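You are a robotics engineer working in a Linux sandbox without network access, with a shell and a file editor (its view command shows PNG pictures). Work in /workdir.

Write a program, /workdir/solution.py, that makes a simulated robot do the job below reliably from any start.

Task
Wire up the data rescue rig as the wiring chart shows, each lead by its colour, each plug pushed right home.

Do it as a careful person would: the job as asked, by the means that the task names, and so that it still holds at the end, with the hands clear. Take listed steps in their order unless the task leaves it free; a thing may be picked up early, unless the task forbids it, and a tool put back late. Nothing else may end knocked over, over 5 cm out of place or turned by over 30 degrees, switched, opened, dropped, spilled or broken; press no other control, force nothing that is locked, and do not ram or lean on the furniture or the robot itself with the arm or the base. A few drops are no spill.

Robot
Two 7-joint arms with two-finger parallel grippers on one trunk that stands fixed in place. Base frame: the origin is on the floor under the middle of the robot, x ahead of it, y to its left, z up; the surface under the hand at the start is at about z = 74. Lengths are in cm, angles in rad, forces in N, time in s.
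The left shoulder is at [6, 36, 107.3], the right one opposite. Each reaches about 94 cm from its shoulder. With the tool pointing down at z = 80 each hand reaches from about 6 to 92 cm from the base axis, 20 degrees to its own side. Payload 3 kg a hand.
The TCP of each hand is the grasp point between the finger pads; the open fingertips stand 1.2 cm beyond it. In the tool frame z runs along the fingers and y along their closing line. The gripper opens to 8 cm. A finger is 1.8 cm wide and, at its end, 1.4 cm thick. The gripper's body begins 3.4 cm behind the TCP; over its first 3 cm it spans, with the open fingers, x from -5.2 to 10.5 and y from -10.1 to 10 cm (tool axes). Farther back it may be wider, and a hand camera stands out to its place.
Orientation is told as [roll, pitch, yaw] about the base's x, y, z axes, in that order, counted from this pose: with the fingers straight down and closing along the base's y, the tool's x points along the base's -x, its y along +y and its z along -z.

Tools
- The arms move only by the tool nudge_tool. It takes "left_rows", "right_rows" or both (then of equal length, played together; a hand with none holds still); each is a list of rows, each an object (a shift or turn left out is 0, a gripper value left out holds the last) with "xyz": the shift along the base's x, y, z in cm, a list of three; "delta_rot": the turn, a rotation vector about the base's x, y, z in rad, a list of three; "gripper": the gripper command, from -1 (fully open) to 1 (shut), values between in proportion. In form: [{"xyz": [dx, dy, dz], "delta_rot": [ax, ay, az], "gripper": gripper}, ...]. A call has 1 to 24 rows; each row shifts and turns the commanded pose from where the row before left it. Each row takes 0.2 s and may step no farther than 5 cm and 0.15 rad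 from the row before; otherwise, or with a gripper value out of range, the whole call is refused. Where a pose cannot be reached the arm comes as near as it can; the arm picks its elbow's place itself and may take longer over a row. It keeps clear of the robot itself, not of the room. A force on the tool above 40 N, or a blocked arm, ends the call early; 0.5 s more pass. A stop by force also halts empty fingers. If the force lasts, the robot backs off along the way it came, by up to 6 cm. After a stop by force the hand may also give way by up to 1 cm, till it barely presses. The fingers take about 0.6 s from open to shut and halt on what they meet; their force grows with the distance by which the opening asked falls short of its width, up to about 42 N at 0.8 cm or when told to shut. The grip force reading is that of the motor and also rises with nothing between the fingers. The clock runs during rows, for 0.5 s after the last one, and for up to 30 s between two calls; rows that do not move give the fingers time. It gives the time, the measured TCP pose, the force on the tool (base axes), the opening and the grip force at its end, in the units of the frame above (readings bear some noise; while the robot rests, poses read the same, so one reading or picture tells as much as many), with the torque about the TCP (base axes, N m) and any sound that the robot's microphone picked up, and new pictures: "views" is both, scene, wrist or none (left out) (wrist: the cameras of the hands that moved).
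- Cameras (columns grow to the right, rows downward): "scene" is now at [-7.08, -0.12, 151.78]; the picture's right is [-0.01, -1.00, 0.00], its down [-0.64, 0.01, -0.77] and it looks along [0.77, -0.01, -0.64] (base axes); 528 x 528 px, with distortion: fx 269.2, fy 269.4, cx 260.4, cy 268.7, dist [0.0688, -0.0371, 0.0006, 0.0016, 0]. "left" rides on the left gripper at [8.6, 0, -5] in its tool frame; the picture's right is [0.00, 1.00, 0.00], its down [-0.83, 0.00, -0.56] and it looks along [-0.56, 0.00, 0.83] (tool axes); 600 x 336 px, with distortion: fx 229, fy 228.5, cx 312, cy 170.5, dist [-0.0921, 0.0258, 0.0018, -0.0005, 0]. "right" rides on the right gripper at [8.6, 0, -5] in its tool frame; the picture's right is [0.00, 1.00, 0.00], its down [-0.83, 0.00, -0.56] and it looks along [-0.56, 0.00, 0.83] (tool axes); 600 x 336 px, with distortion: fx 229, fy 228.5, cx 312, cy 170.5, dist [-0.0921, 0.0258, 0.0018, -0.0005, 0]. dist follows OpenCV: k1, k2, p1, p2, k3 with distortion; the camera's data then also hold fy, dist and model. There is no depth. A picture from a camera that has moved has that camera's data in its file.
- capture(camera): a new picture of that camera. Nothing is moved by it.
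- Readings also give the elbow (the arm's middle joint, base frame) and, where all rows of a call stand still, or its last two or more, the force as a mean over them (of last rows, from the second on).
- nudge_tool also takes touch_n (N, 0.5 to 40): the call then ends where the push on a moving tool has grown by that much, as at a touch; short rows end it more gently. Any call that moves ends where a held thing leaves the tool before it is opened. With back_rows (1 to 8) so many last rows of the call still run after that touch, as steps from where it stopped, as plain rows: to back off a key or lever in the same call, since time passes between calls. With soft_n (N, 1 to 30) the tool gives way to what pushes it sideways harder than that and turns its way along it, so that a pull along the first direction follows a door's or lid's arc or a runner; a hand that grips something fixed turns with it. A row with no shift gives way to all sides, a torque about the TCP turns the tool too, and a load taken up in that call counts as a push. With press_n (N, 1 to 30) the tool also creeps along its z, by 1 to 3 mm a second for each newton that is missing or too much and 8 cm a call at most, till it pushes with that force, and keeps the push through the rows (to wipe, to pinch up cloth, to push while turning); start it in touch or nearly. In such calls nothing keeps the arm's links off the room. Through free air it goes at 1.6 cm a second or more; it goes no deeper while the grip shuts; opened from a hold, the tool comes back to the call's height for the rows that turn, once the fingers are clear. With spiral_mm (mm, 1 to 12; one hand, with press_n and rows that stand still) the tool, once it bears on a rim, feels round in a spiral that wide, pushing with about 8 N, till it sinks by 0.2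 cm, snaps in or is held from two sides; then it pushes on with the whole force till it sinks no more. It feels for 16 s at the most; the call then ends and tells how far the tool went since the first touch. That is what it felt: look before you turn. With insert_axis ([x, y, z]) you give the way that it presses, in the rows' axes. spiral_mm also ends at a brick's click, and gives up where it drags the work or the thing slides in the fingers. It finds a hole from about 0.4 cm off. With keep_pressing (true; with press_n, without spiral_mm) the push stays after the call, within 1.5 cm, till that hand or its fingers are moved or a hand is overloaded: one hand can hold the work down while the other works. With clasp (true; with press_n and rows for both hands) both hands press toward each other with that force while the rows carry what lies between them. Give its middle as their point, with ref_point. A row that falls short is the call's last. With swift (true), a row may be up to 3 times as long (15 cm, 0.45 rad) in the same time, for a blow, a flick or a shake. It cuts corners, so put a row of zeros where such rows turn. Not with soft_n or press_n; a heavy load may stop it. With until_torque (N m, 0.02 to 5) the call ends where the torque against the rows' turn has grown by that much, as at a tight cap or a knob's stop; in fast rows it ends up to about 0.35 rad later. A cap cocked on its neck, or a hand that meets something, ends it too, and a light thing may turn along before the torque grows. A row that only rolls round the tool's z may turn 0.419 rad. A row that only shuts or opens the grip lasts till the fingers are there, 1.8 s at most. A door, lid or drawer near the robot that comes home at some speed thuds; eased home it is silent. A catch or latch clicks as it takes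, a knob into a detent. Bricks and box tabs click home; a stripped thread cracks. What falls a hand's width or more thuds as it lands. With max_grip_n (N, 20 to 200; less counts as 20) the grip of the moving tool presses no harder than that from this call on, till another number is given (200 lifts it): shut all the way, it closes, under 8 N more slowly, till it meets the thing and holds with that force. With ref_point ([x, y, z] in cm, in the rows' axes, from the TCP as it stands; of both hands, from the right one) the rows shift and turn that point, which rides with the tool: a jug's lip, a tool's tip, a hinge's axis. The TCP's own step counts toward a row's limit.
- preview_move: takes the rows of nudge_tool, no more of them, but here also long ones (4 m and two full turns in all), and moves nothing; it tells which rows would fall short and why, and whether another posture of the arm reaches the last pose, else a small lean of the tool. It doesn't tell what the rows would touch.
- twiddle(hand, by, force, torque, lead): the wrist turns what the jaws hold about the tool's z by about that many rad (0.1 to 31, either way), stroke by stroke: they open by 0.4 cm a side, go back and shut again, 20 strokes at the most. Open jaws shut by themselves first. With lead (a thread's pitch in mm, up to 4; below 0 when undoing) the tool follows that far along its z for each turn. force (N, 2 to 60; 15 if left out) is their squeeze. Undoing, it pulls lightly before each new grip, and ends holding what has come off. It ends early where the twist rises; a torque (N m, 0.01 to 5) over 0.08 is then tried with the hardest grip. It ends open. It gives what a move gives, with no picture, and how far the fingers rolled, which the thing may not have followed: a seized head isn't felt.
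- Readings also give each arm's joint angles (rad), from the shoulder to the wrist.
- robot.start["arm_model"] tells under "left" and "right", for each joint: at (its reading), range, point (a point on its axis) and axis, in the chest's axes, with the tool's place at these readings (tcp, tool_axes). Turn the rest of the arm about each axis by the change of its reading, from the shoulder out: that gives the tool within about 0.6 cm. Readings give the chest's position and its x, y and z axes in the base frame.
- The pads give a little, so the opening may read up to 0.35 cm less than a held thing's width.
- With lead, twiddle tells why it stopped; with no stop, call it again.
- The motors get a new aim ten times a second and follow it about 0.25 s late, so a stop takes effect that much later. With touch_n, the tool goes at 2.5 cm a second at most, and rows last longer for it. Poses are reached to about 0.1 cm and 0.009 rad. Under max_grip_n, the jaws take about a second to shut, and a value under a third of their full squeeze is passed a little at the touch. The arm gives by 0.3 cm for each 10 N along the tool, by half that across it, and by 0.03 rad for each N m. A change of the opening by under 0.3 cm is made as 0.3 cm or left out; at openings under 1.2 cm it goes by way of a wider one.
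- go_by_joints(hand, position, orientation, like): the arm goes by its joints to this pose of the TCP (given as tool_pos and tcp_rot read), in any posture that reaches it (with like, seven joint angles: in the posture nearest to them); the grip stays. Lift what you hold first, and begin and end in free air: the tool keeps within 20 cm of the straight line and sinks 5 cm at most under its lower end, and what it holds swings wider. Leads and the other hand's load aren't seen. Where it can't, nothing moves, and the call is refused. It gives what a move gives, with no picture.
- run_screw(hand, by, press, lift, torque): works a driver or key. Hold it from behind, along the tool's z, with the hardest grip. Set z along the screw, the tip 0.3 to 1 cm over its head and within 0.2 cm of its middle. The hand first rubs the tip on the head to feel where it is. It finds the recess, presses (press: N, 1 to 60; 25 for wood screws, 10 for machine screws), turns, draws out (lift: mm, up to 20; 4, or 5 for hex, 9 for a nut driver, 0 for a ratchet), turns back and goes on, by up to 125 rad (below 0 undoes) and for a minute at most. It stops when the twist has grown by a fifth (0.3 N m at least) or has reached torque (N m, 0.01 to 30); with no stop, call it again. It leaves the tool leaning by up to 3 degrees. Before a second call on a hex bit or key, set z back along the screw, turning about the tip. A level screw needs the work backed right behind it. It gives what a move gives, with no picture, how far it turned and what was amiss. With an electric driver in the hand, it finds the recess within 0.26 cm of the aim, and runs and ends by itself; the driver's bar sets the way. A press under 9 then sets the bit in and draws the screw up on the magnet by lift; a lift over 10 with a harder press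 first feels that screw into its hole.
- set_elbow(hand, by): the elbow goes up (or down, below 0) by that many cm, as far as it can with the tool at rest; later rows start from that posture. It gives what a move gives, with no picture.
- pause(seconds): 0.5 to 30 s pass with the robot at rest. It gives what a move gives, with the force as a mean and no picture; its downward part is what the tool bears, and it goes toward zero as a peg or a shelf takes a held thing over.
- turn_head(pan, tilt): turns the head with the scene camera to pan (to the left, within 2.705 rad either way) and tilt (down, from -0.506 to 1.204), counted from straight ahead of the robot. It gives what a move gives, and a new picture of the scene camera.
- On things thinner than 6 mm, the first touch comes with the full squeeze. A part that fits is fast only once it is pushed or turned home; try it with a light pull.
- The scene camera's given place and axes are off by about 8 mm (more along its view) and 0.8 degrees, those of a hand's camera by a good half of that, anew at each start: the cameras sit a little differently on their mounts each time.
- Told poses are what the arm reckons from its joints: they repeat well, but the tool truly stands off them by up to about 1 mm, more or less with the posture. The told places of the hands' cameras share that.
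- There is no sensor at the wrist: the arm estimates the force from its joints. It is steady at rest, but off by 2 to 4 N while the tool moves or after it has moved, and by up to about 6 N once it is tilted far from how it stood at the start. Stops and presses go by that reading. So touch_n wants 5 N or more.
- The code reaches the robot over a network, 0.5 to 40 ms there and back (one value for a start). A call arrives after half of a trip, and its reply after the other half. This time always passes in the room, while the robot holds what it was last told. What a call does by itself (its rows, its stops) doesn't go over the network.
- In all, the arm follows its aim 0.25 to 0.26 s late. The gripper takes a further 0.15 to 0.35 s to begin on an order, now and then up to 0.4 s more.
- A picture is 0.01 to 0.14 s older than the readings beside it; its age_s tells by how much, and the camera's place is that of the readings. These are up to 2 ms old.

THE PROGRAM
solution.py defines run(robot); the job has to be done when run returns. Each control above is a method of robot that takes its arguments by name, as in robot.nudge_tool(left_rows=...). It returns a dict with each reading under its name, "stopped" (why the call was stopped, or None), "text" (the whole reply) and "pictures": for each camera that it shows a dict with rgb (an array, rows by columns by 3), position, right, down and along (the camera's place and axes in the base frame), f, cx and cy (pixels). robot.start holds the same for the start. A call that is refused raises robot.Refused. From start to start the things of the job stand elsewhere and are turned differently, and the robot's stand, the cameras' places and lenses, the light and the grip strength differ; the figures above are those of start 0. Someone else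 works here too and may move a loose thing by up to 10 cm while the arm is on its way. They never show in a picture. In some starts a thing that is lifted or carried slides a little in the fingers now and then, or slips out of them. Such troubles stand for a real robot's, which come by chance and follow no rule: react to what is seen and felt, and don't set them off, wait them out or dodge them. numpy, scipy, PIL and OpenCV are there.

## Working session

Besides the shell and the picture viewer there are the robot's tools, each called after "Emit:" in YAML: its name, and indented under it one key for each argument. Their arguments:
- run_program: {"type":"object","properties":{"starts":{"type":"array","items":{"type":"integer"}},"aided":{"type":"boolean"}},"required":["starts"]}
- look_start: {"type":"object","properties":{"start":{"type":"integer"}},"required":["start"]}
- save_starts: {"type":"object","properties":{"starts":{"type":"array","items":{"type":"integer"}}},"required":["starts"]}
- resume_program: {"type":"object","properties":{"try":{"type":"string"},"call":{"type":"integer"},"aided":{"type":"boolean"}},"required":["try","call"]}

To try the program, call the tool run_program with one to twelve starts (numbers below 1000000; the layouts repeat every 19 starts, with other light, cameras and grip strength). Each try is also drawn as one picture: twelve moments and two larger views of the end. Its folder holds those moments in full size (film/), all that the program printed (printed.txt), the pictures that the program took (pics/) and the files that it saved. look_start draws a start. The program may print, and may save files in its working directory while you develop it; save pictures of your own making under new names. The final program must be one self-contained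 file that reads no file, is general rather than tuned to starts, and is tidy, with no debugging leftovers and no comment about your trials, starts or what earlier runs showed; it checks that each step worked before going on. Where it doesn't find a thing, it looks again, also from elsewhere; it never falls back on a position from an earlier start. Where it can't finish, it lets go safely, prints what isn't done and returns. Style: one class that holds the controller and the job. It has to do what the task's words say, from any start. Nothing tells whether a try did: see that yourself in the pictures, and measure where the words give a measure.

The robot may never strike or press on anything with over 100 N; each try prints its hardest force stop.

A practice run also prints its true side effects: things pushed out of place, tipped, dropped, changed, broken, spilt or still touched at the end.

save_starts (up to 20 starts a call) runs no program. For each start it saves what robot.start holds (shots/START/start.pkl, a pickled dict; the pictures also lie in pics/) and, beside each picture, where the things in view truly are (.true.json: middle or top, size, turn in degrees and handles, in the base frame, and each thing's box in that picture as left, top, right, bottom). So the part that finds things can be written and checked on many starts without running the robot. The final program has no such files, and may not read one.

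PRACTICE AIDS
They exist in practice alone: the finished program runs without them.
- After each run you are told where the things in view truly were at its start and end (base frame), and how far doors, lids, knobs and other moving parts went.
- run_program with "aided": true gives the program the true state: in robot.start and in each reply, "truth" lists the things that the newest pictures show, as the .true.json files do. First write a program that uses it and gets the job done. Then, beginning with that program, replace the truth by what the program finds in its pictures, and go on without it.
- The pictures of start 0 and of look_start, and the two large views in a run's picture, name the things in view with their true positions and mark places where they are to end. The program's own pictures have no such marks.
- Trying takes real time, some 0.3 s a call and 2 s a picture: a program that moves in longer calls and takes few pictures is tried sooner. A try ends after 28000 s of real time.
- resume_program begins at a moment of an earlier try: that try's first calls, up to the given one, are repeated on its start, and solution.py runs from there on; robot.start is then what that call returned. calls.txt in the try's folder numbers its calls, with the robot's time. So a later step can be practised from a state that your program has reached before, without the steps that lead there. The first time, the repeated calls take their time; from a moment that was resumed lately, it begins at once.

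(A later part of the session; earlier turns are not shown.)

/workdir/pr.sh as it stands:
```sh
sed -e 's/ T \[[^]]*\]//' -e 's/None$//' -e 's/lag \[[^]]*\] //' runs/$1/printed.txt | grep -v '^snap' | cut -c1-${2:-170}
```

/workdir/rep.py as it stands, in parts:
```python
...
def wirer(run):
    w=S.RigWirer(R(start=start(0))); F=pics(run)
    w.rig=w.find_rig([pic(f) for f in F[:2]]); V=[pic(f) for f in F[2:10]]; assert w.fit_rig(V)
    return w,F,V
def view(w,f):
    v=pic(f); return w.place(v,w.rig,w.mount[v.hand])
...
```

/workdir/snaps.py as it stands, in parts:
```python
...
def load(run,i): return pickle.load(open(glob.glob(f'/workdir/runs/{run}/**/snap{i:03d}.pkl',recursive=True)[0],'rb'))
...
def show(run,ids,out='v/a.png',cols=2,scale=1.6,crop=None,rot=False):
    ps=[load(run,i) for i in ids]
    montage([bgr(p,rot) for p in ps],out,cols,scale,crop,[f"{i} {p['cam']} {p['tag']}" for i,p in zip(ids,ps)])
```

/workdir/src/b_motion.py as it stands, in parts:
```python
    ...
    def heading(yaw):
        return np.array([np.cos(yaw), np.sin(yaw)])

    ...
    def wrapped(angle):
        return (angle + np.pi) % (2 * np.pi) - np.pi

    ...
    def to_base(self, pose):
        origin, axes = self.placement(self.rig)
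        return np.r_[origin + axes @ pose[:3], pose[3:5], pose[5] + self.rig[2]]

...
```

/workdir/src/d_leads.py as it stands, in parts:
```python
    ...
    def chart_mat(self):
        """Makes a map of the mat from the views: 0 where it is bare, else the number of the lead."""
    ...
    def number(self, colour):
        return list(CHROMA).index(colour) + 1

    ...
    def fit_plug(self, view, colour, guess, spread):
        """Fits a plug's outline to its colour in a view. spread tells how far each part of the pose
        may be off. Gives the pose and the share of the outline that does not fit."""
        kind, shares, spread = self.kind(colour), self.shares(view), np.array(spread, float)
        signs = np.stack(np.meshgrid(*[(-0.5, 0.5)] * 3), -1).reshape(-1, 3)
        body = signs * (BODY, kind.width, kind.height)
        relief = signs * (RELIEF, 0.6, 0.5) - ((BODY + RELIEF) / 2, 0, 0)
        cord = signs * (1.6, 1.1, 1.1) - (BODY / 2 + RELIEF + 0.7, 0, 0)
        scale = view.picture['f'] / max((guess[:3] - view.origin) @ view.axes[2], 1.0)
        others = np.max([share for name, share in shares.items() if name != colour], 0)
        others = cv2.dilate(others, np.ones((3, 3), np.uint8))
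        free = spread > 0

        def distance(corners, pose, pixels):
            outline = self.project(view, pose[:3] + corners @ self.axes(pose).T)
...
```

View /workdir/v/a.png

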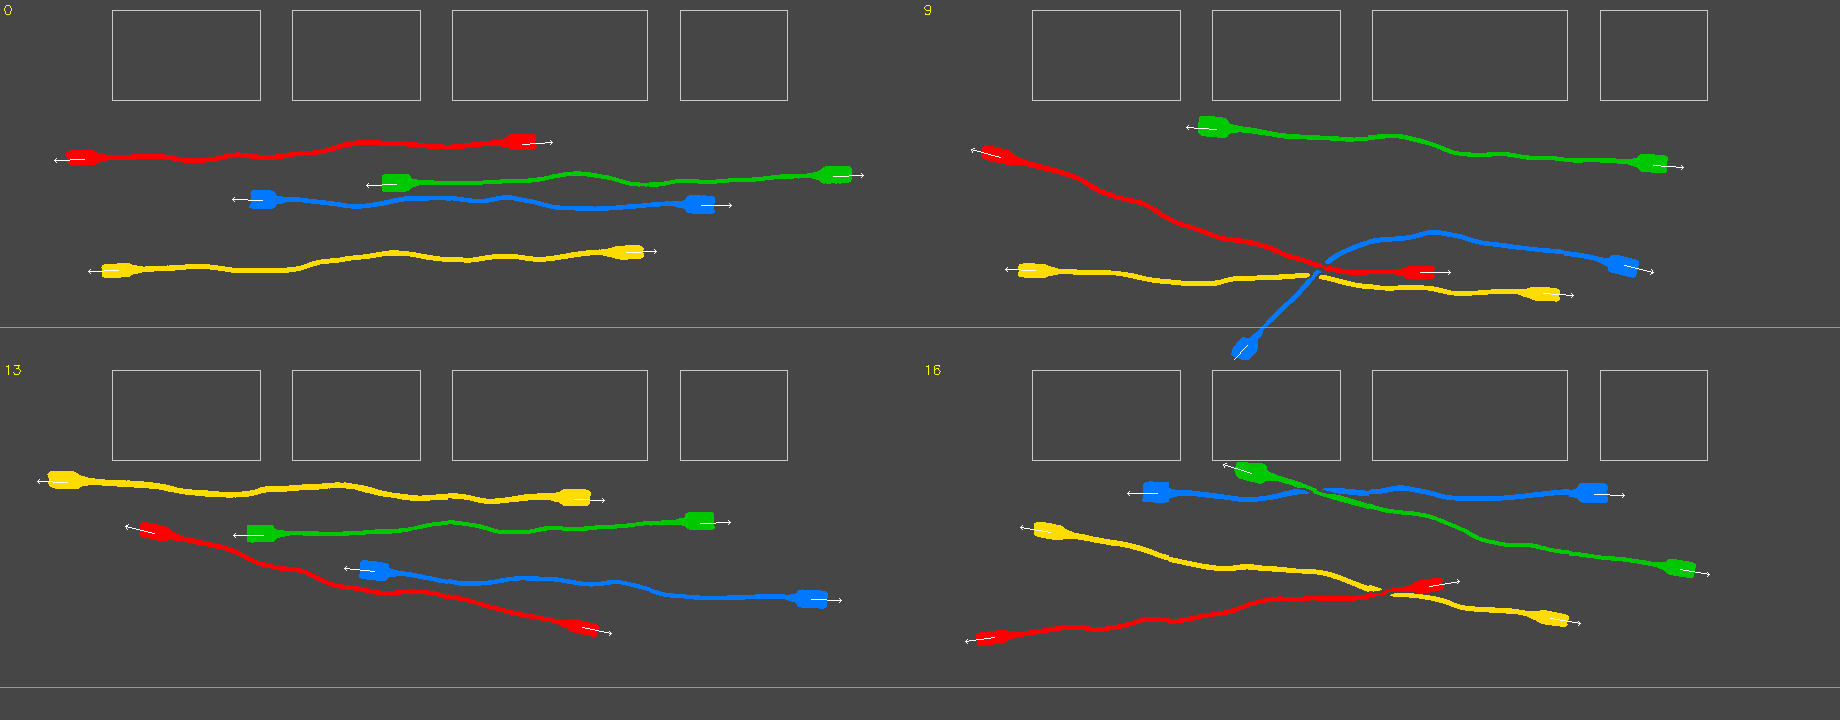

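View /workdir/v/b.png

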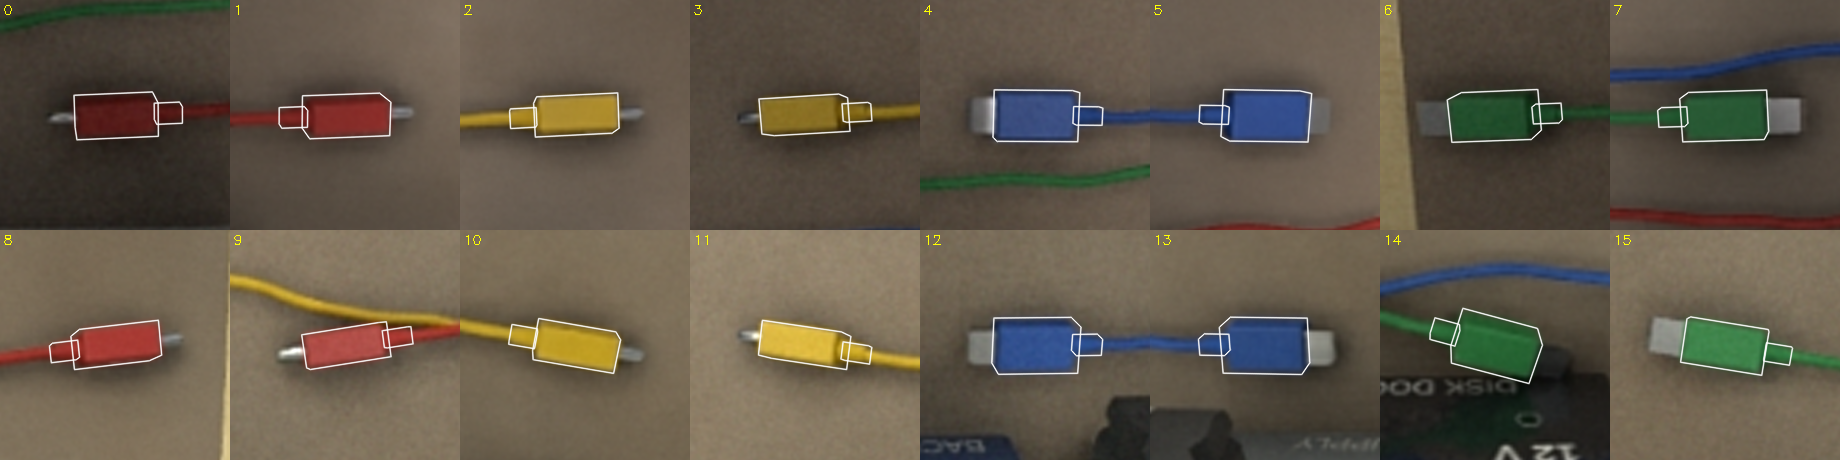

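```bash
cd /workdir; bash pr.sh 005_start0 150 | awk '$3 ~ /^\[(60|61|62)/ || /TRUE/ || />>/' | sed -e 's/\[-\?0\.0[0-9]*, -0\.2[0-9]*, -\?0\.0[0-9]*\]//' | grep -v 'TRUE red' | head -150 | cut -c1-105 | awk 'NR<45 || NR>95'
```

```text
16.3 left [61.24, 22.7, 78.13]  F [-9.1, 0.2, 1.4] 1.1 42.2 
19.7 left [61.23, 22.73, 78.11]  F [-8.4, -0.8, 0.1] 1.1 41.4 
23.1 left [61.24, 22.74, 78.13]  F [-7.7, -1.4, -1.1] 1.1 41.6 
26.5 left [61.26, 22.74, 78.14]  F [-9.8, -3.3, -1.2] 1.1 42.4 
29.9 left [61.24, 22.71, 78.12]  F [-9.8, 3.1, 0.2] 1.1 42.4 
33.2 left [61.24, 22.69, 78.13]  F [-9.0, 1.7, 1.2] 1.1 42.2 
36.5 left [61.26, 22.68, 78.14]  F [-10.4, 3.5, 1.5] 1.1 42.2 
39.9 left [61.23, 22.69, 78.14]  F [-9.0, -0.4, -1.8] 1.1 41.9 
43.2 left [61.25, 22.7, 78.15]  F [-10.1, -0.3, -3.0] 1.1 42.3 
46.6 left [61.25, 22.7, 78.23]  F [-8.9, -0.2, -4.2] 1.1 42.0 
49.9 left [61.25, 22.71, 78.18]  F [-10.2, 2.2, 3.4] 1.1 41.6 
53.3 left [61.08, 22.72, 78.02]  F [-17.8, 2.0, 2.4] 1.1 41.9 
56.6 left [61.01, 22.71, 77.87]  F [-16.1, 2.2, 1.5] 1.1 42.6 
60.0 left [61.01, 23.25, 78.12]  F [-18.2, 1.3, 3.4] 1.1 42.1 
61.6 left [60.5, 22.76, 78.12]  F [-1.1, 2.3, -0.3] 1.1 41.5 
62.9 left [61.04, 22.71, 78.15]  F [-2.0, 0.7, -0.2] 1.1 41.8 
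64.0 left [61.19, 22.7, 78.16]  F [-5.2, 0.8, 0.1] 1.1 42.2 
65.2 left [61.24, 22.69, 78.17]  F [-7.1, 1.4, 0.1] 1.1 41.7 
66.3 left [61.36, 22.69, 78.17]  F [-9.7, 2.0, 0.9] 1.1 42.1 
67.2 left [61.47, 22.7, 78.14]  F [-12.8, 2.7, 1.9] 1.1 42.1 
68.3 left [61.53, 22.7, 78.18]  F [-15.9, 2.6, 3.0] 1.1 42.1 
69.2 left [61.94, 22.71, 78.15]  F [-10.7, 2.1, 1.4] 1.1 41.9 
   >> ['heard: snap'] {'heard': 'snap'}
70.3 left [61.94, 22.71, 78.16]  F [-17.5, 2.6, 2.7] 1.1 42.3 
71.5 left [61.95, 22.71, 78.16]  F [-23.9, 2.8, 3.9] 1.1 42.0 
72.4 left [61.95, 22.71, 78.16]  F [-30.5, 3.2, 5.3] 1.1 42.3 
73.9 left [61.94, 22.71, 78.14]  F [1.3, 1.3, -1.6] 1.1 42.2 
74.8 left [61.82, 22.7, 78.14]  F [7.5, 1.2, -3.1] 1.1 41.9 
75.7 left [61.82, 22.7, 78.15]  F [-1.2, 1.8, -0.9] 1.1 42.1 
76.7 left [61.82, 22.7, 78.15]  F [-1.5, 1.7, -1.1] 2.2 0.1 
77.8 left [60.86, 22.73, 83.1]  F [-1.5, 0.9, -1.6] 2.2 0.2 
90.9 left [61.23, 6.23, 78.21]  F [-8.4, -0.6, 1.8] 1.6 42.0 
94.3 left [61.25, 6.3, 78.21]  F [-8.4, 1.2, 1.6] 1.6 41.5 
97.6 left [61.27, 6.34, 78.23]  F [-8.7, -1.5, 0.4] 1.6 42.3 
101.0 left [61.03, 6.56, 78.13]  F [-11.0, 1.3, -0.4] 1.6 42.0 
104.3 left [61.21, 6.23, 78.2]  F [-8.9, 1.1, -0.2] 1.6 42.1 
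107.7 left [61.03, 6.08, 78.17]  F [-14.9, 2.4, 1.3] 1.6 42.2 
111.0 left [61.04, 5.96, 78.11]  F [-9.9, -0.3, 0.0] 1.6 41.7 
114.4 left [61.23, 6.25, 78.23]  F [-7.4, 0.7, -1.5] 1.6 41.8 
117.7 left [61.22, 6.24, 78.28]  F [-7.6, 1.4, -1.2] 1.6 42.0 
121.1 left [61.25, 6.26, 78.33]  F [-6.3, -1.1, -1.9] 1.6 42.4 
124.4 left [61.12, 6.27, 78.14]  F [-10.5, 1.1, 3.2] 1.6 42.1 
127.8 left [61.06, 6.22, 77.95]  F [-12.4, 3.1, 0.5] 1.6 42.0 
131.1 left [61.06, 6.23, 77.85]  F [-12.4, 2.7, 1.0] 1.6 42.0 
```

```bash
cd /workdir; cat > t6.py <<'E'
from rep import *
def truth(s):
    T={}
    for c in('scene','left','right'):
        for th in json.load(open(f'shots/{s}/pics/000_{c}.true.json'))['things']:
            if 'plug' in th['name']: T[(th['name'],round(th['centre'][1]))]=th
    return list(T.values())
E=[]
for s in (0,9,13,16):
    w,F,V=wirer(f'008_start{s}'); w.views=[view(w,f) for f in F[10:14]]; w.chart_mat()
    for p in w.plugs:
        b=w.to_base(p.pose); t=min((t for t in truth(s) if p.colour in t['name']),key=lambda t:np.hypot(*(b[:2]-t['centre'][:2])))
        if t['tilt']<80: continue
        u=w.heading(b[5]); e=b[:2]-t['centre'][:2]; E.append((w.number(p.colour),e@u+0.2*(p.colour=='green'),e@[-u[1],u[0]],np.degrees(w.wrapped(b[5]-np.radians(t['yaw']+90))),p.misfit))
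E=np.array(E)
for k in range(1,5): print(k,E[E[:,0]==k][:,1:].mean(0),E[E[:,0]==k][:,1:].std(0))
E
build(){ (cd src; cat a_head.py b_motion.py c_vision.py d_leads.py > ../solution.py); }; build; python t6.py
sed -i 's/relief = signs \* (RELIEF, 0.6, 0.5)/relief = signs * (RELIEF, 0.75, 0.6)/' src/d_leads.py; build; python t6.py
python -c "
from snaps import *
show('007_start0',[1,6,10],'v/a.png',1,3,crop=(150,0,550,130),rot=True)"
```

```text
1 [-0.098  0.044 -0.028  0.126] [0.046 0.068 0.691 0.013]
2 [-0.119  0.061  0.339  0.117] [0.074 0.051 0.437 0.013]
3 [-0.12   0.018 -0.115  0.107] [0.048 0.07  0.244 0.018]
4 [-0.089  0.033 -0.221  0.128] [0.101 0.064 1.1   0.019]
1 [-0.09   0.044 -0.133  0.122] [0.047 0.068 0.67  0.013]
2 [-0.109  0.061  0.318  0.109] [0.073 0.051 0.575 0.012]
3 [-0.117  0.018 -0.161  0.105] [0.05  0.07  0.281 0.023]
4 [-0.086  0.033 -0.304  0.13 ] [0.102 0.064 1.157 0.021]
```

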